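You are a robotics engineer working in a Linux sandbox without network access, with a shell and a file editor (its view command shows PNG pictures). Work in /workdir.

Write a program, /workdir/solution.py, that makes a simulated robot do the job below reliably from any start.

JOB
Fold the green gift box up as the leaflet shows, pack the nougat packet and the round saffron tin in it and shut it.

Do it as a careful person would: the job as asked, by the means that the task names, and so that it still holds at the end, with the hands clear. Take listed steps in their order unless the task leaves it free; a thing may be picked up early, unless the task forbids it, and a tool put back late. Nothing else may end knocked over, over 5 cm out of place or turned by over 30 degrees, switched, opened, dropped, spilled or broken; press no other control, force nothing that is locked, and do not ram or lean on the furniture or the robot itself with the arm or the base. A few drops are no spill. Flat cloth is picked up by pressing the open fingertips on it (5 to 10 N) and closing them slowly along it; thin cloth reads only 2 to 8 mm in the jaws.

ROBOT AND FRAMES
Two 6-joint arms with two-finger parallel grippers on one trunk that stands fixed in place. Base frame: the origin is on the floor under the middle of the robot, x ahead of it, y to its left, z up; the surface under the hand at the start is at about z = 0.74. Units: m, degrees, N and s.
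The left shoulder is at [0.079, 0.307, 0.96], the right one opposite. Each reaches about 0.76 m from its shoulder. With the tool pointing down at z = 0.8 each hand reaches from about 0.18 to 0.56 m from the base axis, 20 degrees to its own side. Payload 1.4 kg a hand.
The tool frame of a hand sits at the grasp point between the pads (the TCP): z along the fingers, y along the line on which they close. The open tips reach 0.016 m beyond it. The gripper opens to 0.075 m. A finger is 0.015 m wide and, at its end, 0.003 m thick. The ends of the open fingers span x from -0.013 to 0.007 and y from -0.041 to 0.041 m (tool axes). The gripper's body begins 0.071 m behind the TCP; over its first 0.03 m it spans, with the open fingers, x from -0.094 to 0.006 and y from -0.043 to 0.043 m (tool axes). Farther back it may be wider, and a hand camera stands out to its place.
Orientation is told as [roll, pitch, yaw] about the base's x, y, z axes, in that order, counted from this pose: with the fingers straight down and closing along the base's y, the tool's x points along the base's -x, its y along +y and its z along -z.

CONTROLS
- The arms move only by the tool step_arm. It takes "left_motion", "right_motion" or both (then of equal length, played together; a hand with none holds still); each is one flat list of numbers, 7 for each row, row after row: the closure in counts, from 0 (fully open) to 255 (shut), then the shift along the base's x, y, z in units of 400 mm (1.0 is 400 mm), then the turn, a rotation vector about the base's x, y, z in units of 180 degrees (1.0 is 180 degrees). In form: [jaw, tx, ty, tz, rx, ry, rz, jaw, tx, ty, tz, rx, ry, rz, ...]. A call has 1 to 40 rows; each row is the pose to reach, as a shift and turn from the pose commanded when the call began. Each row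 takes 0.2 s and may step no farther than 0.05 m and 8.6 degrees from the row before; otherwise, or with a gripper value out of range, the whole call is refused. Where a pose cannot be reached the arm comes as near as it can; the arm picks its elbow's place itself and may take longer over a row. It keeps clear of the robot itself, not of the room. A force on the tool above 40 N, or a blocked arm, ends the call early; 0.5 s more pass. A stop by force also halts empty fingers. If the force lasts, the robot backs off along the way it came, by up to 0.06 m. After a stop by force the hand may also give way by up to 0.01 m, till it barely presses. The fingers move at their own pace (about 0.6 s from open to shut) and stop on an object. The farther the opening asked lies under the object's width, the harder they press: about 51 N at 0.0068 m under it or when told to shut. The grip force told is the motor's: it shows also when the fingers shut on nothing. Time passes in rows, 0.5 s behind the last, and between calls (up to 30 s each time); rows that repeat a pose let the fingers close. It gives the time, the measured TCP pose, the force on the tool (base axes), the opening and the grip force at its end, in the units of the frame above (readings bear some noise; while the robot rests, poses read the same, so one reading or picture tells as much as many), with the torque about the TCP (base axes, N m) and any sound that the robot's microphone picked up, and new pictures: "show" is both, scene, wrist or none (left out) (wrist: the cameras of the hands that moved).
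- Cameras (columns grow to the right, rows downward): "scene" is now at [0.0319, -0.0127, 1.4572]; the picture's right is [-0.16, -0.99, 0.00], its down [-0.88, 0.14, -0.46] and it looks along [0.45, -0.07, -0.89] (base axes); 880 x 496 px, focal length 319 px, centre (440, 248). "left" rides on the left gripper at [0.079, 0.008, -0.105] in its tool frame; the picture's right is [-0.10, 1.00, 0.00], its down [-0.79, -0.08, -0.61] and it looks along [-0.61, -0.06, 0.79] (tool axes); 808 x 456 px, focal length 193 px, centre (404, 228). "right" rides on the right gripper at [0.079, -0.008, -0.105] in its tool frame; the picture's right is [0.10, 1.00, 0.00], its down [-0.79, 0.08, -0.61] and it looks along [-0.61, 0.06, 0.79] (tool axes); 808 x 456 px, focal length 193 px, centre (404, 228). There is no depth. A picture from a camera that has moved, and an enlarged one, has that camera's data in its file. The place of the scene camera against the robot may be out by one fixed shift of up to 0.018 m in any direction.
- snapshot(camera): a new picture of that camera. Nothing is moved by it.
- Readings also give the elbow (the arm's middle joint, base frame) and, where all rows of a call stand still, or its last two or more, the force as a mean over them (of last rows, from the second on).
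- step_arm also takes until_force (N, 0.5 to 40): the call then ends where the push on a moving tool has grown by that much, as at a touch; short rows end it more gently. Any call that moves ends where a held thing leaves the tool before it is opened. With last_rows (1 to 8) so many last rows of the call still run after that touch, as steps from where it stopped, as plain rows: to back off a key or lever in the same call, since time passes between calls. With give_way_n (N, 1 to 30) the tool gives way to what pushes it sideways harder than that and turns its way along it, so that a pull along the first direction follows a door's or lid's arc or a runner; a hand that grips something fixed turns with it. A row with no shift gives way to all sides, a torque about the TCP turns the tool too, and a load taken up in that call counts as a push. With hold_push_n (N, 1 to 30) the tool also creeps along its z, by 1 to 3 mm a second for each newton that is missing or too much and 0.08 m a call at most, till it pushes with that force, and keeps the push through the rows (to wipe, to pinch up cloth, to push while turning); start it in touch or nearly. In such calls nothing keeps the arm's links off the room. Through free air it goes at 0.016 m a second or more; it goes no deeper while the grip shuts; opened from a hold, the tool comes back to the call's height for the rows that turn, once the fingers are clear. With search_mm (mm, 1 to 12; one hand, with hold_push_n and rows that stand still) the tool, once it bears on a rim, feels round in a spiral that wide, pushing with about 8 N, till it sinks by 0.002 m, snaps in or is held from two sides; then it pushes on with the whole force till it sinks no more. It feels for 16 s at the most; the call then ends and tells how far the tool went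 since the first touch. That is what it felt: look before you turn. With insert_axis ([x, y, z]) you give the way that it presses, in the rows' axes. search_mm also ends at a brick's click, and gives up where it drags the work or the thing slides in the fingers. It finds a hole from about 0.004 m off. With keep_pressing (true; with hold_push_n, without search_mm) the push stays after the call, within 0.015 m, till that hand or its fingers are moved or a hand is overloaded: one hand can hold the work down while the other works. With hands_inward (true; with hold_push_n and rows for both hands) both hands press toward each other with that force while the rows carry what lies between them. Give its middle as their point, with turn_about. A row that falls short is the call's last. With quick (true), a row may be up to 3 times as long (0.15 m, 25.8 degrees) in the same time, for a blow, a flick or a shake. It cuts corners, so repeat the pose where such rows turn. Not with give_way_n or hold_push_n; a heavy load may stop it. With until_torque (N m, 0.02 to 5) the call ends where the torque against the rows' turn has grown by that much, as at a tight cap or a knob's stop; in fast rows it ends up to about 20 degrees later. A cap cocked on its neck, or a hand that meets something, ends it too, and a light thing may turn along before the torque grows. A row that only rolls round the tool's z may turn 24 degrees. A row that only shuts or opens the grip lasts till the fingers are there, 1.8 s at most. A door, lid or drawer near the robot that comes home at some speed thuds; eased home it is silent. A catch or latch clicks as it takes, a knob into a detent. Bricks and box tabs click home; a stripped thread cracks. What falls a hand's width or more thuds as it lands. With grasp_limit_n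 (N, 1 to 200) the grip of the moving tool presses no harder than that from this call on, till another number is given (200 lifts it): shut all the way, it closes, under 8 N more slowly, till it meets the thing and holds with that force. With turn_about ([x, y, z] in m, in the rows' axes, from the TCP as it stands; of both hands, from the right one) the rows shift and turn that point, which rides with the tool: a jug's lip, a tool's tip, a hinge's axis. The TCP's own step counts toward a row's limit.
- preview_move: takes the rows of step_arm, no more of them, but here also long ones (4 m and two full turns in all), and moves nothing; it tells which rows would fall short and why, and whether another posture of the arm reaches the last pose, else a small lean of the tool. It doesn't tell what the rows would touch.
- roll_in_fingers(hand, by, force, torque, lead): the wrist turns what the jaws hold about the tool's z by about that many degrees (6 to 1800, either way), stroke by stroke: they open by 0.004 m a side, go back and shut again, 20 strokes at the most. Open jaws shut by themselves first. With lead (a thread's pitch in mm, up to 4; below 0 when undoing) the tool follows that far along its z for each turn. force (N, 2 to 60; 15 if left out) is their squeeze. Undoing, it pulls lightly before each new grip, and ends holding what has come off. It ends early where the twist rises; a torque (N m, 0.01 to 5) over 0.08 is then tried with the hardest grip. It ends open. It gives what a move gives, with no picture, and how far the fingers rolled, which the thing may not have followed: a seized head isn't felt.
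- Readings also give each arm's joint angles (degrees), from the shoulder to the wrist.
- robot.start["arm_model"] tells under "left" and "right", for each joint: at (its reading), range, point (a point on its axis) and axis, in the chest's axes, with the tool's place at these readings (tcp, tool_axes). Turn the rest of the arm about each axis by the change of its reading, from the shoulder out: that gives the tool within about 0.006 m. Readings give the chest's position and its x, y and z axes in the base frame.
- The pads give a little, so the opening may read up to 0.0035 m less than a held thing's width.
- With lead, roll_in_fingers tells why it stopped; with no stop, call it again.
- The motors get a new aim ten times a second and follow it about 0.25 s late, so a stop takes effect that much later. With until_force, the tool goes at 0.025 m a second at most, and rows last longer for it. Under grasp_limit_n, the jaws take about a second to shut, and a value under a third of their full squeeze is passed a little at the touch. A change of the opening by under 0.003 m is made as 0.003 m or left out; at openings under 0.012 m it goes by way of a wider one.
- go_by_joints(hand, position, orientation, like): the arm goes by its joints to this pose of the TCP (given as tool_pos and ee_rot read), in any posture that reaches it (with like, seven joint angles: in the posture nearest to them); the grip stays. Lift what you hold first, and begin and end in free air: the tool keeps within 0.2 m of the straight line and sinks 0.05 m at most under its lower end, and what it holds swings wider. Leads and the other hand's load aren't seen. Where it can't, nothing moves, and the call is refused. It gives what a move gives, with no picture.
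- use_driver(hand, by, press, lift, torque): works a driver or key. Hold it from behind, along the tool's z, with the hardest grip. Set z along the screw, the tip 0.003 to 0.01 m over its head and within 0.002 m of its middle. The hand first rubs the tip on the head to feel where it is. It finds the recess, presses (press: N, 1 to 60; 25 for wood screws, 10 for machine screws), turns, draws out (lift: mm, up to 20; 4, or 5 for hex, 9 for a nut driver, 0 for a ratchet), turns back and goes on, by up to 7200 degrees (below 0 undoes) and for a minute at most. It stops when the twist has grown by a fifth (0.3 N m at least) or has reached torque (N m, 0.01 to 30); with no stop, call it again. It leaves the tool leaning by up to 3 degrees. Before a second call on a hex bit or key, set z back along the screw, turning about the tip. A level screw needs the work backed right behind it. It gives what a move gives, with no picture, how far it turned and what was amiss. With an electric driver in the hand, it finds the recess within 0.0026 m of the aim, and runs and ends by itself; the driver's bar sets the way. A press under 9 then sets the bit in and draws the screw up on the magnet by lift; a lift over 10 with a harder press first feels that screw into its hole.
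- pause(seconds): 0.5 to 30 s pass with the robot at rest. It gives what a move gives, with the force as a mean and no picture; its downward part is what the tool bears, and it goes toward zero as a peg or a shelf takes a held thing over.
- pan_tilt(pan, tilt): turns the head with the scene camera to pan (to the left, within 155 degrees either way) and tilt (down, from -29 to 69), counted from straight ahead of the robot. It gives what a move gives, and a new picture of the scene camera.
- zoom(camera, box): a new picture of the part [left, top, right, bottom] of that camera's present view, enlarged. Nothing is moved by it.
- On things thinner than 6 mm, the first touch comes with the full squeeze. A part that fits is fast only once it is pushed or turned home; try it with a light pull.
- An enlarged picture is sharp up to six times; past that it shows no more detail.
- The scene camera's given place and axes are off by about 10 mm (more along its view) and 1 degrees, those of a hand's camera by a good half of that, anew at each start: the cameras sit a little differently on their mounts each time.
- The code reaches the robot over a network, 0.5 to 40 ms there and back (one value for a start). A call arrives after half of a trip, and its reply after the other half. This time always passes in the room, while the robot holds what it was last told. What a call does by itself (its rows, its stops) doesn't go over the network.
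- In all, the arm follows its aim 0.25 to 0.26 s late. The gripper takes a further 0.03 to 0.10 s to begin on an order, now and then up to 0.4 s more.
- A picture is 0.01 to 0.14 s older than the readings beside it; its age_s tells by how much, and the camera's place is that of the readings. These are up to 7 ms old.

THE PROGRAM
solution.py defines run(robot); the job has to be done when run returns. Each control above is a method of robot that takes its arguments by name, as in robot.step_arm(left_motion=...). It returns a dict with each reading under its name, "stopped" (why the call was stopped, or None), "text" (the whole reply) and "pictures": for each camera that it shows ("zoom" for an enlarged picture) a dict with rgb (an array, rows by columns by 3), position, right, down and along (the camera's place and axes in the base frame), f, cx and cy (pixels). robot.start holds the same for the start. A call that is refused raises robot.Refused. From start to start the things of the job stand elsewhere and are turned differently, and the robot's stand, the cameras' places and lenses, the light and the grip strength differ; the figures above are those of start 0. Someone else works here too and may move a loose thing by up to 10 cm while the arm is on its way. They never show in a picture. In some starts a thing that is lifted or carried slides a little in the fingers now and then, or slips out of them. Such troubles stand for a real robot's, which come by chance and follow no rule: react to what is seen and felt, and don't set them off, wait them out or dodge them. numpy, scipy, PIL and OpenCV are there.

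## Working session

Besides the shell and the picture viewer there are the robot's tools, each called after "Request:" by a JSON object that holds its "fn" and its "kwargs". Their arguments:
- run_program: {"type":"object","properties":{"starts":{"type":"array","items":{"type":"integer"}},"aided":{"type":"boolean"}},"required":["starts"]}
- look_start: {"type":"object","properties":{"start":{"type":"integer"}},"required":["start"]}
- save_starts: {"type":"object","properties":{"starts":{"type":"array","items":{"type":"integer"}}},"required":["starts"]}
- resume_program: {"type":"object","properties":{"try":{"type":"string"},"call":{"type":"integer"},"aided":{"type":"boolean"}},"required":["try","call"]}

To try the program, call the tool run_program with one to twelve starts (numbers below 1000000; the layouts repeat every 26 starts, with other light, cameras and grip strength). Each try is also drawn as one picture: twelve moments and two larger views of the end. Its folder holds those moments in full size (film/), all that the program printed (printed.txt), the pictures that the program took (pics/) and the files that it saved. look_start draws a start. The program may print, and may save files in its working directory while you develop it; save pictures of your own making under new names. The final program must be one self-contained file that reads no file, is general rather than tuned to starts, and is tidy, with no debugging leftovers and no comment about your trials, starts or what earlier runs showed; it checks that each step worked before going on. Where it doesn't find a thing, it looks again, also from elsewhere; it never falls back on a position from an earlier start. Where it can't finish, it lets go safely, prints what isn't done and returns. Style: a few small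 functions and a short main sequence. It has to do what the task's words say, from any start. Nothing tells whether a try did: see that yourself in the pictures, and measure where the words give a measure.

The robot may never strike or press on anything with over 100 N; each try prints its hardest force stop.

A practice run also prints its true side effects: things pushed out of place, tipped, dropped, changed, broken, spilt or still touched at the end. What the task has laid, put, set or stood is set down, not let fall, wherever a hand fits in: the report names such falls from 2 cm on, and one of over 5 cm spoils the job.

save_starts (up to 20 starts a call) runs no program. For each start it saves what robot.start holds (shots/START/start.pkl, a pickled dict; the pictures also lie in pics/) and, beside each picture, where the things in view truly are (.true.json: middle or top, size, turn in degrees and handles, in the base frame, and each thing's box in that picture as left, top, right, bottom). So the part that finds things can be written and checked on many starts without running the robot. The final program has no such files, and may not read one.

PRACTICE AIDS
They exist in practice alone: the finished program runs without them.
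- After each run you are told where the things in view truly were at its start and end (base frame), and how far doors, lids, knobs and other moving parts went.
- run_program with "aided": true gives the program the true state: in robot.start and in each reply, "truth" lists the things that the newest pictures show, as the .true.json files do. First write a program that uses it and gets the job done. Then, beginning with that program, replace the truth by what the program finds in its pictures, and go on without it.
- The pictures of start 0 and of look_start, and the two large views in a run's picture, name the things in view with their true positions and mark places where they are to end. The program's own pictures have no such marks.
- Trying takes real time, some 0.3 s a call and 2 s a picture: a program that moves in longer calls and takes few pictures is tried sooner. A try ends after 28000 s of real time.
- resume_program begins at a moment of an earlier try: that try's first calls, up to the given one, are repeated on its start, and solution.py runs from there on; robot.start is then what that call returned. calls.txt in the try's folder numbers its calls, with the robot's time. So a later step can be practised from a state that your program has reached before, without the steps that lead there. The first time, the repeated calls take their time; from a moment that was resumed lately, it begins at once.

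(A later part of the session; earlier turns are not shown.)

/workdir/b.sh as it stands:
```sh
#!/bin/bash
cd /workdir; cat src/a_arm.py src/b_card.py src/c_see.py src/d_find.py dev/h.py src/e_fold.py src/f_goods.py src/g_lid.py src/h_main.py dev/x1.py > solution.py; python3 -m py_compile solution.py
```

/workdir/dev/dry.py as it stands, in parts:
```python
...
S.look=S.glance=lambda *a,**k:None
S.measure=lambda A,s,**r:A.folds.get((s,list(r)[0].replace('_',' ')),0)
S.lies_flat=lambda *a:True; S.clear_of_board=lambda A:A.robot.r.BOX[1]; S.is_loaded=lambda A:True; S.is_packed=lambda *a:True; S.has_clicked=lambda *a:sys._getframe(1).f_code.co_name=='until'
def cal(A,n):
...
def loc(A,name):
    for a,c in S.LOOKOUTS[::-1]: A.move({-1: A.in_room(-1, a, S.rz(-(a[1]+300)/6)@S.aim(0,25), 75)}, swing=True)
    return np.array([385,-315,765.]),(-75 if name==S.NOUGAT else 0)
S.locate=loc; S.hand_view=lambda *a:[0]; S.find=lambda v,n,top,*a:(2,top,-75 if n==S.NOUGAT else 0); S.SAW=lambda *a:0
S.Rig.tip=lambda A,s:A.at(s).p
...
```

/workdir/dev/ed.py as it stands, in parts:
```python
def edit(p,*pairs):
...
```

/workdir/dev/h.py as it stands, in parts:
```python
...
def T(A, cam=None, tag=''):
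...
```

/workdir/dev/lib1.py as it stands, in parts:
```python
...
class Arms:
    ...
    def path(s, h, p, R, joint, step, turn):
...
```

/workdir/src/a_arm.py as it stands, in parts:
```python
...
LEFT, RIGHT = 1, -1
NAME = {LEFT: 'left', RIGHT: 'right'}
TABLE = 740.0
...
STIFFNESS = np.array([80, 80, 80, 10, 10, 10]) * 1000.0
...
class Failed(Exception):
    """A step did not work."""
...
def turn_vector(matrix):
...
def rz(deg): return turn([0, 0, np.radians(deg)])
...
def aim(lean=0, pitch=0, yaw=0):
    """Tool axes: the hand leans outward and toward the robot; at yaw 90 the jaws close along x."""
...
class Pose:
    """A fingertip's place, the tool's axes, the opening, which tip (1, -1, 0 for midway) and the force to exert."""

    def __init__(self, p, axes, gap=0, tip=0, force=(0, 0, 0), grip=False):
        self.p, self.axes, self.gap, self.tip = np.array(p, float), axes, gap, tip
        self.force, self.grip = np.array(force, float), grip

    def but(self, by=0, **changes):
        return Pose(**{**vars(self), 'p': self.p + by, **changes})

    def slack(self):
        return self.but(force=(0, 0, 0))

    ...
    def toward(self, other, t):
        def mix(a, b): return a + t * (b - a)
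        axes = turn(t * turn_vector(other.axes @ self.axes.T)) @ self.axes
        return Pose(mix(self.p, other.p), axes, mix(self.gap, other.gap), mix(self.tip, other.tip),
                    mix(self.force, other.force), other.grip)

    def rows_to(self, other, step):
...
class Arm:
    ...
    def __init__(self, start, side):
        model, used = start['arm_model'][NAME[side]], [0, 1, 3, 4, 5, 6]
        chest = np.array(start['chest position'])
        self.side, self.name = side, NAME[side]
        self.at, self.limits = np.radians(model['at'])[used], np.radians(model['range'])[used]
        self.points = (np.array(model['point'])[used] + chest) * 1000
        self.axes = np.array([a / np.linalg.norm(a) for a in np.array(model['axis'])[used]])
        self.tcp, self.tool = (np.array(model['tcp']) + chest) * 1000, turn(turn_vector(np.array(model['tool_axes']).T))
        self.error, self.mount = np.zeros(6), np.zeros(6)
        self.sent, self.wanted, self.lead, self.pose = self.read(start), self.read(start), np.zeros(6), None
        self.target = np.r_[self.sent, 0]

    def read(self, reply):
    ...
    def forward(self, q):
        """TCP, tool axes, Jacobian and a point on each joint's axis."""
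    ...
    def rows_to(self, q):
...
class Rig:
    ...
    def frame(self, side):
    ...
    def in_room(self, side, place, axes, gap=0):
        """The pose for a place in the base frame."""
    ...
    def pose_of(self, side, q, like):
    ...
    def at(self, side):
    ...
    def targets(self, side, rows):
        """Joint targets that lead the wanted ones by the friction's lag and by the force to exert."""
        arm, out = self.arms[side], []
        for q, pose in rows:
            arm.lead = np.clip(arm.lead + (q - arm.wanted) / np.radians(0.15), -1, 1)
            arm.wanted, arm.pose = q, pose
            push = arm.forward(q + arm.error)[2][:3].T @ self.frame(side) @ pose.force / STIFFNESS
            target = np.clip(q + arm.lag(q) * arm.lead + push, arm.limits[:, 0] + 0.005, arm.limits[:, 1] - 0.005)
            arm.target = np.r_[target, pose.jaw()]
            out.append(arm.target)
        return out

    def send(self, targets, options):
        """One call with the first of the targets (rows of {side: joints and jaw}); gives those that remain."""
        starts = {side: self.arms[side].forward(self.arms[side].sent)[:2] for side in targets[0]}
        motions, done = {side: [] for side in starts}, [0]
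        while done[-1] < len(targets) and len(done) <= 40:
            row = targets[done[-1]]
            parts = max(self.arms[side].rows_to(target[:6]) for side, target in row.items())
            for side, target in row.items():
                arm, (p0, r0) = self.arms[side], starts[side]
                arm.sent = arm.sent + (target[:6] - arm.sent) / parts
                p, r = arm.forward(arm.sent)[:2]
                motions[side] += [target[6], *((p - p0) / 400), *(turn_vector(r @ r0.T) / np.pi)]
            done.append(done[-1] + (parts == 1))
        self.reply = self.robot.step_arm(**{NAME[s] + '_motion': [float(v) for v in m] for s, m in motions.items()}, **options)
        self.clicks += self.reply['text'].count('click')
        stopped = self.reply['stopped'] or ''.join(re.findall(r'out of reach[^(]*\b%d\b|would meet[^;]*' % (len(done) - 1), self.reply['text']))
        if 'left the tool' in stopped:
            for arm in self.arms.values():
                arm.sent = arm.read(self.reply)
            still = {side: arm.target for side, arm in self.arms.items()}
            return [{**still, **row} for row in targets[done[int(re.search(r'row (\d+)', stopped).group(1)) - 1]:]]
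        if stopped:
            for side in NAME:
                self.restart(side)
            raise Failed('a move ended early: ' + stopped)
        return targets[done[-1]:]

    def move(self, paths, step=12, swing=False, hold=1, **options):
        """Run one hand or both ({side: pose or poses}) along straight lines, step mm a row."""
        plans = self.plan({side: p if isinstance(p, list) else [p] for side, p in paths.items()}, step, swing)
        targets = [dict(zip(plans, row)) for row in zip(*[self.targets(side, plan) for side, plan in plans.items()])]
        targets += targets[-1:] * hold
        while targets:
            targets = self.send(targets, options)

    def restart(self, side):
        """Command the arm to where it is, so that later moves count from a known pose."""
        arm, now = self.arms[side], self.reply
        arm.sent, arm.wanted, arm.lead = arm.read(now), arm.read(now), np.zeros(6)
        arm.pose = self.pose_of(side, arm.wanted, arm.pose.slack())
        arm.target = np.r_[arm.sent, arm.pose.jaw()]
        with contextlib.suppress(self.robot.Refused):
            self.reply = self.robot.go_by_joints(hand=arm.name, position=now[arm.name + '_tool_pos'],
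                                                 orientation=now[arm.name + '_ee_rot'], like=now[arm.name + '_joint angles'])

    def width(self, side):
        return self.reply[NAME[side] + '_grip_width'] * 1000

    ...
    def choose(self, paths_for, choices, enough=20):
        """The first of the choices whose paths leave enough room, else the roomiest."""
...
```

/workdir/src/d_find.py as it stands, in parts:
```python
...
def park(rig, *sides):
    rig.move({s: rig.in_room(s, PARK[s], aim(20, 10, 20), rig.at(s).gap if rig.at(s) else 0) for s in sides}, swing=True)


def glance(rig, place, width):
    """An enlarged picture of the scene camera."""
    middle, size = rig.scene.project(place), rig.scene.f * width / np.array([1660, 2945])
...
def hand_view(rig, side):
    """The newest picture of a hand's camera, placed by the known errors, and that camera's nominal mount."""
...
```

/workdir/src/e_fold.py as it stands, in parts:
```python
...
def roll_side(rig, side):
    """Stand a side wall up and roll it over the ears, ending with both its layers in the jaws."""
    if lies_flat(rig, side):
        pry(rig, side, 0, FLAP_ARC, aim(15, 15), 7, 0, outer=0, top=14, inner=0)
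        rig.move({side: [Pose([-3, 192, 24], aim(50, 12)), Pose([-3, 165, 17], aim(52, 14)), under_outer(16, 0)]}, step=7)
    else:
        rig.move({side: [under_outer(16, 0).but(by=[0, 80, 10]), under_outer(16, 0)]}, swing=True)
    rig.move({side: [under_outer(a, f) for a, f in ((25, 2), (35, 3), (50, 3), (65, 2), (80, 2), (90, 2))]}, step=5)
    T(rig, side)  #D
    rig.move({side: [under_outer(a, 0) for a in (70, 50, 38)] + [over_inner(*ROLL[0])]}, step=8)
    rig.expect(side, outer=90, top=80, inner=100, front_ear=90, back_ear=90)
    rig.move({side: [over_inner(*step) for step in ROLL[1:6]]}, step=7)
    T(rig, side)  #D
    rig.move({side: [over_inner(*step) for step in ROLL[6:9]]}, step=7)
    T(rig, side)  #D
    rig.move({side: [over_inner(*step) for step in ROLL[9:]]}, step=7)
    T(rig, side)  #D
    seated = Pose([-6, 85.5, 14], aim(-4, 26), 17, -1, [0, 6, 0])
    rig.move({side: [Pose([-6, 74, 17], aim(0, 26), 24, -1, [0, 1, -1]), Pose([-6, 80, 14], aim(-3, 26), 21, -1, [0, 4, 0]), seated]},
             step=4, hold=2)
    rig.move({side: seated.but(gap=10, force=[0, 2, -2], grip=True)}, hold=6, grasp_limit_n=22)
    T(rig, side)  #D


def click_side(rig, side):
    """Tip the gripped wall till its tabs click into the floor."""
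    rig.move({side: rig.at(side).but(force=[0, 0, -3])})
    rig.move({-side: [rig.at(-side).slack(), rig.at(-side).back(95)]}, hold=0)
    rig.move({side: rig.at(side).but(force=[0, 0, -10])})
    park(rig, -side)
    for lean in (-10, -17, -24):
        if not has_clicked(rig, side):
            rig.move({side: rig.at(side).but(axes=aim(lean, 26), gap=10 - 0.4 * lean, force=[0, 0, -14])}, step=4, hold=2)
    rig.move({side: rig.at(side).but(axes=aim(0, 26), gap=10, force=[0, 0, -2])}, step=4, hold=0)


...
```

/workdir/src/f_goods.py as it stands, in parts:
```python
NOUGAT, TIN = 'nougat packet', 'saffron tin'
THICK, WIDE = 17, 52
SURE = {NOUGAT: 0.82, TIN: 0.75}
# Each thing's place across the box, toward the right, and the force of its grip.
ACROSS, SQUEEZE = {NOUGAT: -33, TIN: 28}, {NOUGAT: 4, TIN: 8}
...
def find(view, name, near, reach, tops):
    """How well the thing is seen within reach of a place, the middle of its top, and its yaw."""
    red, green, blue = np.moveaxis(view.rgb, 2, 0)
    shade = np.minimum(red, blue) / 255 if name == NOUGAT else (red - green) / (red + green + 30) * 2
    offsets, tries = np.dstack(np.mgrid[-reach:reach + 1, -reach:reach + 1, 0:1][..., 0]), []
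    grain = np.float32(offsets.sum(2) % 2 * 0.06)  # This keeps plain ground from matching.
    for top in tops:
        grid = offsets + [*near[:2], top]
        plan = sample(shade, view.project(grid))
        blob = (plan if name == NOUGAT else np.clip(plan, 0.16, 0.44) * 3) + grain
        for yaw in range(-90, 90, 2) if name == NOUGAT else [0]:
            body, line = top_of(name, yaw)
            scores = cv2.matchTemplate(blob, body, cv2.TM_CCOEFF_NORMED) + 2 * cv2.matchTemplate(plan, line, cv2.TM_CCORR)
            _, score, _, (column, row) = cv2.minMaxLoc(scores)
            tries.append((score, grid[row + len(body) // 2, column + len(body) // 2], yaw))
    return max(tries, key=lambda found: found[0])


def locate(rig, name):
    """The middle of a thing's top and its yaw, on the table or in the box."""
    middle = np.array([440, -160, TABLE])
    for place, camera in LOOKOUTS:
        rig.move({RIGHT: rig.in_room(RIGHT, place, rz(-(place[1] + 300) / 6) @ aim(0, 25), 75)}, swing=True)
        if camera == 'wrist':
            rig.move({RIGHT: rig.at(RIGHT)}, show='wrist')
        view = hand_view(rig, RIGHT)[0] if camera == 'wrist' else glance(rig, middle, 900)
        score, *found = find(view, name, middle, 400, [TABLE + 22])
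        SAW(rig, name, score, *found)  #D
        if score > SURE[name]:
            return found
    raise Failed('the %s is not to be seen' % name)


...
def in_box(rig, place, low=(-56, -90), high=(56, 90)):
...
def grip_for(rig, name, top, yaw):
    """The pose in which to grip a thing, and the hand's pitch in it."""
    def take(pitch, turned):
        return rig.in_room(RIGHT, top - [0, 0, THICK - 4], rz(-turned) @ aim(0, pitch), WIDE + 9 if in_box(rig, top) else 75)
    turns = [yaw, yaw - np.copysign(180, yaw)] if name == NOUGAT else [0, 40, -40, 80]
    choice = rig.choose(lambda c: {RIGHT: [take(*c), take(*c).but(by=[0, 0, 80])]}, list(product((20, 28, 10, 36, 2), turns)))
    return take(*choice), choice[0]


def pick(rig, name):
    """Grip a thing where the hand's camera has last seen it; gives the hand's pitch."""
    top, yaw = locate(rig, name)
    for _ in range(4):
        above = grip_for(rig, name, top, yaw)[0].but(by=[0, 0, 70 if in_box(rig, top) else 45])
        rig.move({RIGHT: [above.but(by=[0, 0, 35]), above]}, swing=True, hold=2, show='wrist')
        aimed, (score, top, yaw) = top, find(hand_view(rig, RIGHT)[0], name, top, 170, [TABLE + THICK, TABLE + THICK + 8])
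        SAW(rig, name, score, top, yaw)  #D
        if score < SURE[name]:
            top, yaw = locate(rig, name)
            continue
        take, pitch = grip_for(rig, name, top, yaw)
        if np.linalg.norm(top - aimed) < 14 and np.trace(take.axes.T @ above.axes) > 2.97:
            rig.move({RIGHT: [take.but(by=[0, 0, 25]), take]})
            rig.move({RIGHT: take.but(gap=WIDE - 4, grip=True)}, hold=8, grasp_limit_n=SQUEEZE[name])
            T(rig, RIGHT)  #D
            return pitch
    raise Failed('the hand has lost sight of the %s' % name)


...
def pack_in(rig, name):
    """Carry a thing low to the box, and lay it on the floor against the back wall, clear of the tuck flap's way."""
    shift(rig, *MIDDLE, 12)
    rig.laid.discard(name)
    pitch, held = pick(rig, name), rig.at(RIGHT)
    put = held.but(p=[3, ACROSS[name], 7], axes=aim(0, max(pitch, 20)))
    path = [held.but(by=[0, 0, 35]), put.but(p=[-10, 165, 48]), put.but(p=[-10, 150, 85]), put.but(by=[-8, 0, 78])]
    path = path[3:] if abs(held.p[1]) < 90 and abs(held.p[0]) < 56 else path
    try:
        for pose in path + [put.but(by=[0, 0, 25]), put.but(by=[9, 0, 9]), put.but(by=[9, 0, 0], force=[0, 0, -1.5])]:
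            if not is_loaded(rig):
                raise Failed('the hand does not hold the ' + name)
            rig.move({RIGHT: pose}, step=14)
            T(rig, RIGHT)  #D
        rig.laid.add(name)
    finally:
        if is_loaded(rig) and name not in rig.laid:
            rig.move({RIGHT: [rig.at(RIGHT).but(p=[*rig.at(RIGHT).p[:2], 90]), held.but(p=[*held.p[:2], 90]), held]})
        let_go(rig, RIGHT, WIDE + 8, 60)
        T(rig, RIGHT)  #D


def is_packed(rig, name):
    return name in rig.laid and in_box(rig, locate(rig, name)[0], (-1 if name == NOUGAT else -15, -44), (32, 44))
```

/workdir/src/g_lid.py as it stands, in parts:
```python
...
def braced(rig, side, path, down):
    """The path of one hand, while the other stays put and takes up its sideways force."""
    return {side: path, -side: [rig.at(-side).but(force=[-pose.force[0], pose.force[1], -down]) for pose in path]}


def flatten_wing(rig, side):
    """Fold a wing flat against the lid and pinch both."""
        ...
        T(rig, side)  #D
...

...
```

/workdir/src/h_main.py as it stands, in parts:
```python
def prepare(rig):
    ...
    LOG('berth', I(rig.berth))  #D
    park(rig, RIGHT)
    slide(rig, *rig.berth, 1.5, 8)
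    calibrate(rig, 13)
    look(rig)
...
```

```bash
cd /workdir; python3 - <<'E'
import sys; sys.path.insert(0,'dev'); from ed import edit
edit('src/a_arm.py',
(('''    """A fingertip's place, the tool's axes''','    def but('),'''    """A fingertip's place, the tool's axes, the opening, which tip (1, -1, 0 for midway) and the force and torque to exert."""

    def __init__(self, p, axes, gap=0, tip=0, force=(0, 0, 0), grip=False, torque=(0, 0, 0)):
        self.p, self.axes, self.gap, self.tip = np.array(p, float), axes, gap, tip
        self.force, self.grip, self.torque = np.array(force, float), grip, np.array(torque, float)

'''),
("return self.but(force=(0, 0, 0))","return self.but(force=(0, 0, 0), torque=(0, 0, 0))"),
("mix(self.force, other.force), other.grip)","mix(self.force, other.force), other.grip, mix(self.torque, other.torque))"),
("""            push = arm.forward(q + arm.error)[2][:3].T @ self.frame(side) @ pose.force / STIFFNESS
""","""            load = np.r_[self.frame(side) @ pose.force, side * self.frame(side) @ pose.torque]
            push = arm.forward(q + arm.error)[2].T @ load / STIFFNESS
"""),
("        self.target = np.r_[self.sent, 0]\n","        self.target, self.astray = np.r_[self.sent, 0], False\n"),
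(("    def send(","    def move("),'''    def send(self, targets, options):
        """One call with the first of the targets (rows of {side: joints and jaw}); gives those that remain."""
        starts = {side: self.arms[side].forward(self.arms[side].sent)[:2] for side in targets[0]}
        motions, done, sent = {side: [] for side in starts}, [0], [None]
        while done[-1] < len(targets) and len(done) <= 40:
            row = targets[done[-1]]
            parts = max(self.arms[side].rows_to(target[:6]) for side, target in row.items())
            for side, target in row.items():
                arm, (p0, r0) = self.arms[side], starts[side]
                arm.sent = arm.sent + (target[:6] - arm.sent) / parts
                p, r = arm.forward(arm.sent)[:2]
                motions[side] += [target[6], *((p - p0) / 400), *(turn_vector(r @ r0.T) / np.pi)]
            done.append(done[-1] + (parts == 1))
            sent.append({side: arm.sent for side, arm in self.arms.items()})
        self.reply = self.robot.step_arm(**{NAME[s] + '_motion': [float(v) for v in m] for s, m in motions.items()}, **options)
        self.clicks += self.reply['text'].count('click')
        stopped, short = self.reply['stopped'], re.search(r'(\\w+) hand out of reach.*row (\\d+):.*short by (?!0\\.0 m).*', self.reply['text'])
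        if not stopped and not short:
            return targets[done[-1]:]
        for side, arm in self.arms.items():
            arm.sent = arm.read(self.reply) if stopped else sent[int(short[2])][side]
            arm.astray |= not stopped and arm.name == short[1]
        if stopped and 'left the tool' in stopped:
            still = {side: arm.target for side, arm in self.arms.items()}
            return [{**still, **row} for row in targets[done[int(re.search(r'row (\\d+)', stopped)[1]) - 1]:]]
        for side, arm in self.arms.items():
            arm.wanted, arm.lead = arm.read(self.reply), np.zeros(6)
            arm.pose = self.pose_of(side, arm.wanted, arm.pose.slack())
        raise Failed('a move ended early: ' + (stopped or short[0]))

'''),
(("    def restart(","    def width("),'''    def restart(self, side):
        """After a move fell short, command the arm to where it is, so that later moves count from a known pose."""
        arm, now = self.arms[side], self.reply
        with contextlib.suppress(self.robot.Refused):
            self.reply = self.robot.go_by_joints(hand=arm.name, position=now[arm.name + '_tool_pos'],
                                                 orientation=now[arm.name + '_ee_rot'], like=now[arm.name + '_joint angles'])
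            arm.sent, arm.astray = arm.read(now), False

'''))
edit('src/d_find.py',("""for s in sides}, swing=True)
""","""for s in sides}, swing=True)
    for side in sides:
        if rig.arms[side].astray:
            rig.restart(side)
"""))
edit('src/e_fold.py',
("""    rig.move({side: seated.but(gap=10, force=[0, 2, -2], grip=True)}, hold=6, grasp_limit_n=22)
    T(rig, side)  #D
""","""    for squeeze, down in ((22, 2), (35, -2), (50, -2)):
        rig.move({side: seated.but(gap=10, force=[0, 2, -down], grip=True)}, hold=6, grasp_limit_n=squeeze)
        T(rig, side)  #D
        if rig.width(side) < 16:
            break
"""),
("""    rig.move({side: rig.at(side).but(force=[0, 0, -3])})
    rig.move({-side: [rig.at(-side).slack()""","""    rig.move({side: rig.at(side).but(force=[0, 0, -3])}, grasp_limit_n=22)
    rig.move({-side: [rig.at(-side).slack()"""),
("for lean in (-10, -17, -24):","for lean in (-10, -17, 0, -12, -19, 4, -12):"))
edit('src/g_lid.py',
(('''    """The path of one hand, while''',"def flatten_wing"),'''    """The path of one hand, while the other stays put and takes up its sideways force and the twist from it."""
    holder = rig.at(-side)
    loads = [(pose.force * [-1, 1, 0], (pose.p * [1, -1, 1] - holder.p) * [1, 1, 0]) for pose in path]
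    return {side: path, -side: [holder.but(force=force - [0, 0, down], torque=np.cross(lever, force)) for force, lever in loads]}


'''))
edit('src/f_goods.py',
("SURE = {NOUGAT: 0.82,","SURE = {NOUGAT: 0.85,"),
("""    offsets, tries = np.dstack(np.mgrid[-reach:reach + 1, -reach:reach + 1, 0:1][..., 0]), []""",
 """    offsets, tries = np.dstack(np.mgrid[-reach[0]:reach[0] + 1, -reach[1]:reach[1] + 1, 0:1][..., 0]), []"""),
("its yaw.\"\"\"\n    red,","its yaw; the first height is the likeliest.\"\"\"\n    red,"),
("tries.append((score, grid","tries.append((score - 0.2 * (top != tops[0]), grid"),
("middle, 400, [TABLE + 22])","middle, (315, 400), [TABLE + 22])"),
(("    def take(pitch, turned):","def pick("),'''    def take(pitch, turned):
        spot = top - rz(turned) @ [6 * (name == NOUGAT), 0, THICK - 4]
        return rig.in_room(RIGHT, spot, rz(-turned) @ aim(0, pitch), WIDE + 9 if in_box(rig, top) else 75)
    turns = [yaw, yaw - np.copysign(180, yaw)] if name == NOUGAT else [0, 40, -40, 80]
    choice = rig.choose(lambda c: {RIGHT: [take(*c), take(*c).but(by=[0, 0, 80])]}, list(product((28, 20, 36, 10, 2), turns)))
    return take(*choice), choice[0]


'''),
("""    for _ in range(4):
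        above =""","""    park(rig, RIGHT)
    for _ in range(4):
        above ="""),
("""        aimed, (score, top, yaw) = top, find(hand_view(rig, RIGHT)[0], name, top, 170, [TABLE + THICK, TABLE + THICK + 8])
""","""        heights = TABLE + THICK + np.array([3] if in_box(rig, top) else [8, 0])
        aimed, (score, top, yaw) = top, find(hand_view(rig, RIGHT)[0], name, top, (170, 170), heights)
"""),
("""            top, yaw = locate(rig, name)
            continue
        take, pitch""","""            break
        take, pitch"""),
("put = held.but(p=[3, ACROSS[name], 7], axes=aim(0, max(pitch, 20)))","put = held.but(p=[0, ACROSS[name], 7], axes=aim(0, max(pitch, 26)))"),
("put.but(by=[-8, 0, 78])]","put.but(by=[-5, 0, 78])]"),
("[put.but(by=[0, 0, 25]), put.but(by=[9, 0, 9]), put.but(by=[9, 0, 0], force=[0, 0, -1.5])]","[put.but(by=[-2, 0, 25]), put.but(by=[11, 0, 12]), put.but(by=[15, 0, 0], force=[0, 0, -1.5])]"),
("(-1 if name == NOUGAT else -15, -44)","(-3 if name == NOUGAT else -15, -44)"))
edit('dev/dry.py',("S.measure=lambda","S.fit_box=lambda v,o,y,g:(-abs(g[0,'back']-12),o,y)\nS.measure=lambda"),
("S.is_packed=lambda *a:True; ",""),
("    return np.array([385,-315,765.]),(-75 if name==S.NOUGAT else 0)","    if name in A.laid or os.environ.get('INBOX') and A.folds.get((1,'outer')): return A.origin+[8,-S.ACROSS[name],20],0\n    return np.array([385,-315,765.]),(-75 if name==S.NOUGAT else 0)"),
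("(2,top,-75 if n==S.NOUGAT else 0)","(2,top,-75 if n==S.NOUGAT and top[1]<0 else 0)"))
E
./b.sh; sed -n '/^def pick/,/^def is_loaded/p' src/f_goods.py; python3 dev/dry.py 345,130 2>&1 | cut -c1-150;  INBOX=1 python3 dev/dry.py 345,195 2>&1 | cut -c1-150
```

```text
def pick(rig, name):
    """Grip a thing where the hand's camera has last seen it; gives the hand's pitch."""
    top, yaw = locate(rig, name)
    park(rig, RIGHT)
    for _ in range(4):
        above = grip_for(rig, name, top, yaw)[0].but(by=[0, 0, 70 if in_box(rig, top) else 45])
        rig.move({RIGHT: [above.but(by=[0, 0, 35]), above]}, swing=True, hold=2, show='wrist')
        heights = TABLE + THICK + np.array([3] if in_box(rig, top) else [8, 0])
        aimed, (score, top, yaw) = top, find(hand_view(rig, RIGHT)[0], name, top, (170, 170), heights)
        SAW(rig, name, score, top, yaw)  #D
        if score < SURE[name]:
            break
        take, pitch = grip_for(rig, name, top, yaw)
        if np.linalg.norm(top - aimed) < 14 and np.trace(take.axes.T @ above.axes) > 2.97:
            rig.move({RIGHT: [take.but(by=[0, 0, 25]), take]})
            rig.move({RIGHT: take.but(gap=WIDE - 4, grip=True)}, hold=8, grasp_limit_n=SQUEEZE[name])
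            T(rig, RIGHT)  #D
            return pitch
    raise Failed('the hand has lost sight of the %s' % name)


def is_loaded(rig):
[345.0, 130.0, 740.0]
   bend_wall:841<until:1357 l inner/cam=2@11/12
   press:708<hold_down:714 l front/body=-1@20/30
   crease_back:912<crease_wall:872 r table/cam=-4@26/38
   crease_back:916<crease_wall:872 r*table/cam=1@4/26
   withdraw:743<until:1361 lJ4=2@3/4
   park:483<withdraw:744 lJ4=3@0/14
   square:1011<make_side:1080 r lid/body=-1@7/8 r wing/body=-1@7/8
   flatten_wing:1248<fold_wings:1271 r wing/body=2@0/1
   flatten_wing:1248<fold_wings:1275 l wing/body=0@0/1
   withdraw:743<until:1361 rJ6=4@3/4
ok
[345.0, 195.0, 740.0]
   cal:42<prepare:1349 lJ4=4@17/18
   bend_wall:841<until:1357 l inner/cam=2@11/12
   press:708<hold_down:714 l*front/f-=-0@14/29 l front/body=-0@20/29
   crease_back:912<crease_wall:872 r table/cam=-4@26/38
   crease_back:916<crease_wall:872 r*table/cam=2@4/26
   press:708<hold_down:714 r*wing/f+=7@10/24
   square:1011<make_side:1080 r lid/body=-1@7/8 r wing/body=-1@7/8
   click_side:1068<make_side:1085 rtrunk=4@7/8
   click_side:1068<make_side:1085 rtrunk=5@0/6
   let_go:732<withdraw:741 rtrunk=2@5/6
   flatten_wing:1248<fold_wings:1271 r wing/body=2@0/1
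   flatten_wing:1248<fold_wings:1275 l wing/body=0@0/1
   withdraw:743<until:1361 rJ6=4@3/4
ok
```

Request:
{"fn": "run_program", "kwargs": {"starts": [0,15,23,9,21], "aided": true}}

```text
start 0: the program ran to its end; ended at 1025 s after 467 calls; force stops 0; side effects: none; picture: runs/123_start0/film.png
truly, at the start (base frame, m): green gift box middle [0.345, 0.05, 0.741], turned -90.0 degrees; nougat packet middle [0.385, -0.315, 0.756], turned -75.0 degrees; green gift box inside top [0.349, 0.05, 0.743], turned -90.0 degrees; round saffron tin middle [0.296, -0.338, 0.756], turned -75.0 degrees; sweets board middle [0.339, -0.327, 0.744], turned -75.0 degrees; green gift box left inner wall middle [0.345, 0.238, 0.741], turned to 0.0 degrees (shut 90.0, open 0.0); green gift box left wall top middle [0.345, 0.206, 0.741], turned to 0.0 degrees (shut 90.0, open 0.0); green gift box right inner wall middle [0.345, -0.138, 0.741], turned to 0.0 degrees (shut 90.0, open 0.0); green gift box left outer wall middle [0.345, 0.173, 0.741], turned to -0.0 degrees (shut 90.0, open 0.0); green gift box right wall top middle [0.345, -0.106, 0.741], turned to 0.0 degrees (shut 90.0, open 0.0); green gift box left front ear middle [0.26, 0.165, 0.741], turned to -0.0 degrees (shut 90.0, open 0.0); green gift box right outer wall middle [0.345, -0.073, 0.741], turned to -0.0 degrees (shut 90.0, open 0.0); green gift box left back ear middle [0.43, 0.165, 0.741], turned to 0.0 degrees (shut 90.0, open 0.0); green gift box right back ear middle [0.43, -0.065, 0.741], turned to 0.0 degrees (shut 90.0, open 0.0); green gift box right front ear middle [0.26, -0.065, 0.741], turned to -0.0 degrees (shut 90.0, open 0.0); green gift box right lid wing middle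 [0.516, -0.054, 0.741], turned to 0.0 degrees (shut 90.0, open 0.0)
truly, at the end (base frame, m): green gift box middle [0.382, 0.125, 0.741], turned -90.0 degrees; green gift box right wall top middle [0.381, 0.035, 0.801], turned to 79.6 degrees (shut 90.0, open 0.0); green gift box left wall top middle [0.382, 0.215, 0.801], turned to 79.7 degrees (shut 90.0, open 0.0); green gift box right outer wall middle [0.381, 0.032, 0.771], turned to 89.6 degrees (shut 90.0, open 0.0); green gift box left outer wall middle [0.382, 0.219, 0.771], turned to 89.6 degrees (shut 90.0, open 0.0); green gift box left front ear middle [0.35, 0.215, 0.77], turned to 89.5 degrees (shut 90.0, open 0.0); green gift box right front ear middle [0.35, 0.035, 0.77], turned to 89.5 degrees (shut 90.0, open 0.0); green gift box right inner wall middle [0.381, 0.039, 0.773], turned to 99.6 degrees (shut 90.0, open 0.0); green gift box left inner wall middle [0.382, 0.212, 0.773], turned to 99.5 degrees (shut 90.0, open 0.0); sweets board middle [0.339, -0.327, 0.744], turned -75.0 degrees; green gift box left lid wing middle [0.382, 0.205, 0.777], turned to 96.5 degrees (shut 90.0, open 0.0); green gift box right lid wing middle [0.382, 0.048, 0.777], turned to 103.3 degrees (shut 90.0, open 0.0); green gift box lid middle [0.382, 0.125, 0.798], turned to 91.5 degrees (shut 90.0, open 0.0); green gift box front wall middle [0.325, 0.125, 0.771], turned to 89.3 degrees (shut 90.0, open 0.0); green gift box tuck flap middle [0.328, 0.125, 0.77], turned to 88.0 degrees (shut 90.0, open 0.0); green gift box back wall middle [0.438, 0.125, 0.771], turned to 90.9 degrees (shut 90.0, open 0.0)
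truly, parts that move: green gift box left inner wall turns from 90 (shut) to 0 (open) degrees: 0 at the start, 0 to 104.3 on the way, 99.5 at the end; green gift box left wall top turns from 90 (shut) to 0 (open) degrees: 0 at the start, -0.2 to 99.5 on the way, 79.7 at the end; green gift box right inner wall turns from 90 (shut) to 0 (open) degrees: 0 at the start, 0 to 110.9 on the way, 99.6 at the end; green gift box left outer wall turns from 90 (shut) to 0 (open) degrees: -0 at the start, -1.1 to 90.5 on the way, 89.6 at the end; green gift box right wall top turns from 90 (shut) to 0 (open) degrees: 0 at the start, -0.1 to 91.6 on the way, 79.6 at the end; green gift box left front ear turns from 90 (shut) to 0 (open) degrees: -0 at the start, -69.4 to 156.8 on the way, 89.5 at the end; green gift box right outer wall turns from 90 (shut) to 0 (open) degrees: -0 at the start, -1.9 to 90.6 on the way, 89.6 at the end; green gift box left back ear turns from 90 (shut) to 0 (open) degrees: 0 at the start, -78 to 160.2 on the way, 89.5 at the end
done

start 15: the program ran to its end; ended at 1005 s after 460 calls; force stops 0; side effects: none; picture: runs/123_start15/film.png
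truly, at the start (base frame, m): green gift box middle [0.445, 0.15, 0.741], turned -90.0 degrees; nougat packet middle [0.539, -0.248, 0.756], turned 72.0 degrees; green gift box inside top [0.449, 0.15, 0.743], turned -90.0 degrees; round saffron tin middle [0.627, -0.277, 0.756], turned 72.0 degrees; green gift box left front ear middle [0.36, 0.265, 0.741], turned to -0.0 degrees (shut 90.0, open 0.0); green gift box left inner wall middle [0.445, 0.338, 0.741], turned to 0.0 degrees (shut 90.0, open 0.0); green gift box left wall top middle [0.445, 0.306, 0.741], turned to 0.0 degrees (shut 90.0, open 0.0); green gift box left outer wall middle [0.445, 0.273, 0.741], turned to -0.0 degrees (shut 90.0, open 0.0); green gift box front wall middle [0.359, 0.15, 0.741], turned to 0.0 degrees (shut 90.0, open 0.0); green gift box left back ear middle [0.53, 0.265, 0.741], turned to 0.0 degrees (shut 90.0, open 0.0); sweets board middle [0.584, -0.263, 0.744], turned 72.0 degrees
truly, at the end (base frame, m): green gift box middle [0.379, 0.115, 0.741], turned -93.0 degrees; green gift box right wall top middle [0.375, 0.025, 0.801], turned to 80.7 degrees (shut 90.0, open 0.0); green gift box left wall top middle [0.384, 0.205, 0.801], turned to 80.7 degrees (shut 90.0, open 0.0); green gift box right outer wall middle [0.375, 0.021, 0.771], turned to 89.6 degrees (shut 90.0, open 0.0); green gift box right front ear middle [0.343, 0.026, 0.77], turned to 89.5 degrees (shut 90.0, open 0.0); green gift box right inner wall middle [0.375, 0.029, 0.773], turned to 98.5 degrees (shut 90.0, open 0.0); green gift box left front ear middle [0.352, 0.206, 0.77], turned to 89.5 degrees (shut 90.0, open 0.0); green gift box left outer wall middle [0.384, 0.208, 0.771], turned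 to 89.6 degrees (shut 90.0, open 0.0); green gift box right lid wing middle [0.376, 0.038, 0.777], turned to 103.3 degrees (shut 90.0, open 0.0); green gift box left inner wall middle [0.384, 0.201, 0.773], turned to 98.5 degrees (shut 90.0, open 0.0); green gift box left lid wing middle [0.384, 0.194, 0.777], turned to 96.5 degrees (shut 90.0, open 0.0); green gift box lid middle [0.38, 0.115, 0.798], turned to 91.5 degrees (shut 90.0, open 0.0); green gift box front wall middle [0.323, 0.118, 0.771], turned to 89.3 degrees (shut 90.0, open 0.0); green gift box tuck flap middle [0.326, 0.118, 0.77], turned to 88.0 degrees (shut 90.0, open 0.0); sweets board middle [0.584, -0.263, 0.744], turned 72.0 degrees; green gift box back wall middle [0.435, 0.112, 0.771], turned to 90.9 degrees (shut 90.0, open 0.0)
truly, parts that move: green gift box left front ear turns from 90 (shut) to 0 (open) degrees: -0 at the start, -68.5 to 156.6 on the way, 89.5 at the end; green gift box left inner wall turns from 90 (shut) to 0 (open) degrees: 0 at the start, 0 to 100.6 on the way, 98.5 at the end; green gift box left wall top turns from 90 (shut) to 0 (open) degrees: 0 at the start, -0.1 to 99.3 on the way, 80.7 at the end; green gift box left outer wall turns from 90 (shut) to 0 (open) degrees: -0 at the start, -2 to 90.4 on the way, 89.6 at the end; green gift box front wall turns from 90 (shut) to 0 (open) degrees: 0 at the start, 0 to 158.1 on the way, 89.3 at the end; green gift box left back ear turns from 90 (shut) to 0 (open) degrees: 0 at the start, -78.1 to 158 on the way, 89.5 at the end; green gift box right inner wall turns from 90 (shut) to 0 (open) degrees: 0 at the start, 0 to 102.7 on the way, 98.5 at the end; green gift box right wall top turns from 90 (shut) to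 0 (open) degrees: 0 at the start, -0.1 to 90.8 on the way, 80.7 at the end
done

start 23: the program ran to its end; ended at 1057 s after 479 calls; force stops 0; side effects: none; picture: runs/123_start23/film.png
truly, at the start (base frame, m): green gift box middle [0.395, 0.25, 0.741], turned -90.0 degrees; nougat packet middle [0.423, -0.114, 0.756], turned -77.0 degrees; green gift box inside top [0.399, 0.25, 0.743], turned -90.0 degrees; round saffron tin middle [0.332, -0.134, 0.756], turned -77.0 degrees; green gift box front wall middle [0.309, 0.25, 0.741], turned to 0.0 degrees (shut 90.0, open 0.0); green gift box right front ear middle [0.31, 0.135, 0.741], turned to -0.0 degrees (shut 90.0, open 0.0); green gift box left front ear middle [0.31, 0.365, 0.741], turned to -0.0 degrees (shut 90.0, open 0.0); green gift box right outer wall middle [0.395, 0.127, 0.741], turned to -0.0 degrees (shut 90.0, open 0.0); green gift box left outer wall middle [0.395, 0.373, 0.741], turned to -0.0 degrees (shut 90.0, open 0.0); green gift box right wall top middle [0.395, 0.094, 0.741], turned to 0.0 degrees (shut 90.0, open 0.0); green gift box back wall middle [0.481, 0.25, 0.741], turned to -0.0 degrees (shut 90.0, open 0.0); green gift box left wall top middle [0.395, 0.406, 0.741], turned to 0.0 degrees (shut 90.0, open 0.0); green gift box right back ear middle [0.48, 0.135, 0.741], turned to 0.0 degrees (shut 90.0, open 0.0); green gift box right inner wall middle [0.395, 0.062, 0.741], turned to 0.0 degrees (shut 90.0, open 0.0); green gift box left back ear middle [0.48, 0.365, 0.741], turned to 0.0 degrees (shut 90.0, open 0.0); green gift box left inner wall middle [0.395, 0.438, 0.741], turned to 0.0 degrees (shut 90.0, open 0.0)
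truly, at the end (base frame, m): green gift box middle [0.391, 0.112, 0.741], turned -93.0 degrees; sweets board middle [0.376, -0.124, 0.744], turned -77.0 degrees; green gift box left wall top middle [0.396, 0.202, 0.801], turned to 80.5 degrees (shut 90.0, open 0.0); green gift box right wall top middle [0.386, 0.022, 0.801], turned to 79.6 degrees (shut 90.0, open 0.0); green gift box left front ear middle [0.365, 0.203, 0.77], turned to 89.5 degrees (shut 90.0, open 0.0); green gift box left outer wall middle [0.397, 0.205, 0.771], turned to 89.6 degrees (shut 90.0, open 0.0); green gift box right outer wall middle [0.386, 0.018, 0.771], turned to 89.6 degrees (shut 90.0, open 0.0); green gift box right front ear middle [0.354, 0.024, 0.77], turned to 89.5 degrees (shut 90.0, open 0.0); green gift box left inner wall middle [0.396, 0.198, 0.773], turned to 98.7 degrees (shut 90.0, open 0.0); green gift box right inner wall middle [0.386, 0.025, 0.773], turned to 99.6 degrees (shut 90.0, open 0.0); green gift box left lid wing middle [0.397, 0.191, 0.777], turned to 96.6 degrees (shut 90.0, open 0.0); green gift box right lid wing middle [0.388, 0.035, 0.777], turned to 103.2 degrees (shut 90.0, open 0.0); green gift box lid middle [0.392, 0.112, 0.798], turned to 91.5 degrees (shut 90.0, open 0.0); green gift box front wall middle [0.335, 0.115, 0.771], turned to 89.3 degrees (shut 90.0, open 0.0); green gift box tuck flap middle [0.338, 0.115, 0.77], turned to 88.0 degrees (shut 90.0, open 0.0); green gift box back wall middle [0.447, 0.108, 0.771], turned to 90.9 degrees (shut 90.0, open 0.0)
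truly, parts that move: green gift box front wall turns from 90 (shut) to 0 (open) degrees: 0 at the start, 0 to 159.9 on the way, 89.3 at the end; green gift box right front ear turns from 90 (shut) to 0 (open) degrees: -0 at the start, -74.4 to 155.5 on the way, 89.5 at the end; green gift box left front ear turns from 90 (shut) to 0 (open) degrees: -0 at the start, -74.4 to 156.6 on the way, 89.5 at the end; green gift box right outer wall turns from 90 (shut) to 0 (open) degrees: -0 at the start, -1.6 to 90.6 on the way, 89.6 at the end; green gift box left outer wall turns from 90 (shut) to 0 (open) degrees: -0 at the start, -0.5 to 90.6 on the way, 89.6 at the end; green gift box right wall top turns from 90 (shut) to 0 (open) degrees: 0 at the start, -0.1 to 94.6 on the way, 79.6 at the end; green gift box back wall turns from 90 (shut) to 0 (open) degrees: -0 at the start, -0 to 162.4 on the way, 90.9 at the end; green gift box left wall top turns from 90 (shut) to 0 (open) degrees: 0 at the start, -0.1 to 99.4 on the way, 80.5 at the end
the hand does not hold the saffron tin
done

start 9: the program ran to its end; ended at 976 s after 407 calls; force stops 0; side effects: none; picture: runs/123_start9/film.png
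truly, at the start (base frame, m): green gift box middle [0.295, 0.15, 0.741], turned -90.0 degrees; nougat packet middle [0.326, -0.221, 0.756], turned -37.0 degrees; green gift box inside top [0.299, 0.15, 0.743], turned -90.0 degrees; round saffron tin middle [0.27, -0.295, 0.756], turned -37.0 degrees; green gift box back wall middle [0.381, 0.15, 0.741], turned to -0.0 degrees (shut 90.0, open 0.0); green gift box right inner wall middle [0.295, -0.038, 0.741], turned to 0.0 degrees (shut 90.0, open 0.0); green gift box front wall middle [0.209, 0.15, 0.741], turned to 0.0 degrees (shut 90.0, open 0.0); green gift box right outer wall middle [0.295, 0.027, 0.741], turned to -0.0 degrees (shut 90.0, open 0.0); green gift box right back ear middle [0.38, 0.035, 0.741], turned to 0.0 degrees (shut 90.0, open 0.0); sweets board middle [0.297, -0.259, 0.744], turned -37.0 degrees; green gift box right wall top middle [0.295, -0.006, 0.741], turned to 0.0 degrees (shut 90.0, open 0.0); green gift box right front ear middle [0.21, 0.035, 0.741], turned to -0.0 degrees (shut 90.0, open 0.0); green gift box left outer wall middle [0.295, 0.273, 0.741], turned to -0.0 degrees (shut 90.0, open 0.0); green gift box left back ear middle [0.38, 0.265, 0.741], turned to 0.0 degrees (shut 90.0, open 0.0); green gift box lid middle [0.466, 0.15, 0.741], turned to -0.0 degrees (shut 90.0, open 0.0); green gift box left front ear middle [0.21, 0.265, 0.741], turned to -0.0 degrees (shut 90.0, open 0.0)
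truly, at the end (base frame, m): green gift box middle [0.406, 0.096, 0.741], turned -89.0 degrees; nougat packet middle [0.413, 0.126, 0.751], turned 3.0 degrees; green gift box inside top [0.41, 0.096, 0.743], turned -89.0 degrees; round saffron tin middle [0.27, -0.295, 0.756], turned -37.0 degrees; green gift box right lid wing middle [0.486, -0.006, 0.852], turned to -3.8 degrees (shut 90.0, open 0.0); sweets board middle [0.297, -0.259, 0.744], turned -37.0 degrees; green gift box right wall top middle [0.407, 0.006, 0.801], turned to 79.4 degrees (shut 90.0, open 0.0); green gift box right front ear middle [0.375, 0.005, 0.77], turned to 89.5 degrees (shut 90.0, open 0.0); green gift box right outer wall middle [0.407, 0.002, 0.771], turned to 89.6 degrees (shut 90.0, open 0.0); green gift box left lid wing middle [0.481, 0.201, 0.853], turned to 0.4 degrees (shut 90.0, open 0.0); green gift box right inner wall middle [0.407, 0.009, 0.773], turned to 99.8 degrees (shut 90.0, open 0.0); green gift box left wall top middle [0.404, 0.186, 0.801], turned to 80.6 degrees (shut 90.0, open 0.0); green gift box left outer wall middle [0.404, 0.189, 0.771], turned to 89.6 degrees (shut 90.0, open 0.0); green gift box left front ear middle [0.372, 0.185, 0.77], turned to 89.5 degrees (shut 90.0, open 0.0); green gift box left inner wall middle [0.404, 0.182, 0.773], turned to 98.6 degrees (shut 90.0, open 0.0); green gift box tuck flap middle [0.511, 0.098, 0.927], turned to -0.0 degrees (shut 90.0, open 0.0)
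truly, parts that move: green gift box back wall turns from 90 (shut) to 0 (open) degrees: -0 at the start, -0 to 162.1 on the way, 89.1 at the end; green gift box right inner wall turns from 90 (shut) to 0 (open) degrees: 0 at the start, 0 to 110.4 on the way, 99.8 at the end; green gift box front wall turns from 90 (shut) to 0 (open) degrees: 0 at the start, 0 to 159.4 on the way, 89.2 at the end; green gift box right outer wall turns from 90 (shut) to 0 (open) degrees: -0 at the start, -1.8 to 90.4 on the way, 89.6 at the end; green gift box right back ear turns from 90 (shut) to 0 (open) degrees: 0 at the start, -77.4 to 157.5 on the way, 89.5 at the end; green gift box right wall top turns from 90 (shut) to 0 (open) degrees: 0 at the start, -0.1 to 95.1 on the way, 79.4 at the end; green gift box right front ear turns from 90 (shut) to 0 (open) degrees: -0 at the start, -72.8 to 153.9 on the way, 89.5 at the end; green gift box left outer wall turns from 90 (shut) to 0 (open) degrees: -0 at the start, -1 to 90.4 on the way, 89.6 at the end
the hand has lost sight of the saffron tin
the hand has lost sight of the saffron tin
the hand has lost sight of the saffron tin
the hand has lost sight of the saffron tin
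FAILED tin: it failed 4 times ['f:1367']

start 21: the program ran to its end; ended at 1014 s after 463 calls; force stops 0; side effects: none; picture: runs/123_start21/film.png
truly, at the start (base frame, m): green gift box middle [0.445, 0.25, 0.741], turned -90.0 degrees; nougat packet middle [0.486, -0.131, 0.756], turned 55.0 degrees; green gift box inside top [0.449, 0.25, 0.743], turned -90.0 degrees; round saffron tin middle [0.562, -0.185, 0.756], turned 55.0 degrees; green gift box front wall middle [0.359, 0.25, 0.741], turned to 0.0 degrees (shut 90.0, open 0.0); green gift box right front ear middle [0.36, 0.135, 0.741], turned to -0.0 degrees (shut 90.0, open 0.0); green gift box left front ear middle [0.36, 0.365, 0.741], turned to -0.0 degrees (shut 90.0, open 0.0); green gift box right outer wall middle [0.445, 0.127, 0.741], turned to -0.0 degrees (shut 90.0, open 0.0); green gift box right wall top middle [0.445, 0.094, 0.741], turned to 0.0 degrees (shut 90.0, open 0.0); green gift box left outer wall middle [0.445, 0.373, 0.741], turned to -0.0 degrees (shut 90.0, open 0.0); green gift box right inner wall middle [0.445, 0.062, 0.741], turned to 0.0 degrees (shut 90.0, open 0.0); green gift box back wall middle [0.531, 0.25, 0.741], turned to -0.0 degrees (shut 90.0, open 0.0); green gift box left wall top middle [0.445, 0.406, 0.741], turned to 0.0 degrees (shut 90.0, open 0.0); green gift box right back ear middle [0.53, 0.135, 0.741], turned to 0.0 degrees (shut 90.0, open 0.0); green gift box left inner wall middle [0.445, 0.438, 0.741], turned to 0.0 degrees (shut 90.0, open 0.0); green gift box left back ear middle [0.53, 0.365, 0.741], turned to 0.0 degrees (shut 90.0, open 0.0)
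truly, at the end (base frame, m): green gift box middle [0.407, 0.113, 0.741], turned -91.0 degrees; green gift box right wall top middle [0.406, 0.023, 0.801], turned to 79.5 degrees (shut 90.0, open 0.0); green gift box left wall top middle [0.409, 0.204, 0.801], turned to 79.9 degrees (shut 90.0, open 0.0); green gift box right front ear middle [0.374, 0.024, 0.77], turned to 89.5 degrees (shut 90.0, open 0.0); green gift box right outer wall middle [0.406, 0.02, 0.771], turned to 89.6 degrees (shut 90.0, open 0.0); sweets board middle [0.525, -0.159, 0.744], turned 55.0 degrees; green gift box right inner wall middle [0.406, 0.027, 0.773], turned to 99.7 degrees (shut 90.0, open 0.0); green gift box left front ear middle [0.377, 0.204, 0.77], turned to 89.5 degrees (shut 90.0, open 0.0); green gift box right lid wing middle [0.407, 0.036, 0.777], turned to 103.3 degrees (shut 90.0, open 0.0); green gift box left outer wall middle [0.409, 0.207, 0.771], turned to 89.6 degrees (shut 90.0, open 0.0); green gift box left inner wall middle [0.408, 0.2, 0.773], turned to 99.3 degrees (shut 90.0, open 0.0); green gift box left lid wing middle [0.409, 0.193, 0.777], turned to 95.7 degrees (shut 90.0, open 0.0); green gift box lid middle [0.408, 0.113, 0.798], turned to 91.5 degrees (shut 90.0, open 0.0); green gift box front wall middle [0.35, 0.114, 0.771], turned to 89.3 degrees (shut 90.0, open 0.0); green gift box tuck flap middle [0.353, 0.114, 0.77], turned to 88.0 degrees (shut 90.0, open 0.0); green gift box back wall middle [0.463, 0.112, 0.771], turned to 90.9 degrees (shut 90.0, open 0.0)
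truly, parts that move: green gift box front wall turns from 90 (shut) to 0 (open) degrees: 0 at the start, 0 to 158.3 on the way, 89.3 at the end; green gift box right front ear turns from 90 (shut) to 0 (open) degrees: -0 at the start, -69.3 to 151.3 on the way, 89.5 at the end; green gift box left front ear turns from 90 (shut) to 0 (open) degrees: -0 at the start, -69.3 to 154.7 on the way, 89.5 at the end; green gift box right outer wall turns from 90 (shut) to 0 (open) degrees: -0 at the start, -1.7 to 90.4 on the way, 89.6 at the end; green gift box right wall top turns from 90 (shut) to 0 (open) degrees: 0 at the start, -0.1 to 90.9 on the way, 79.5 at the end; green gift box left outer wall turns from 90 (shut) to 0 (open) degrees: -0 at the start, -1.5 to 90.4 on the way, 89.6 at the end; green gift box right inner wall turns from 90 (shut) to 0 (open) degrees: 0 at the start, 0 to 110.9 on the way, 99.7 at the end; green gift box back wall turns from 90 (shut) to 0 (open) degrees: -0 at the start, -0 to 162.2 on the way, 90.9 at the end
done
```

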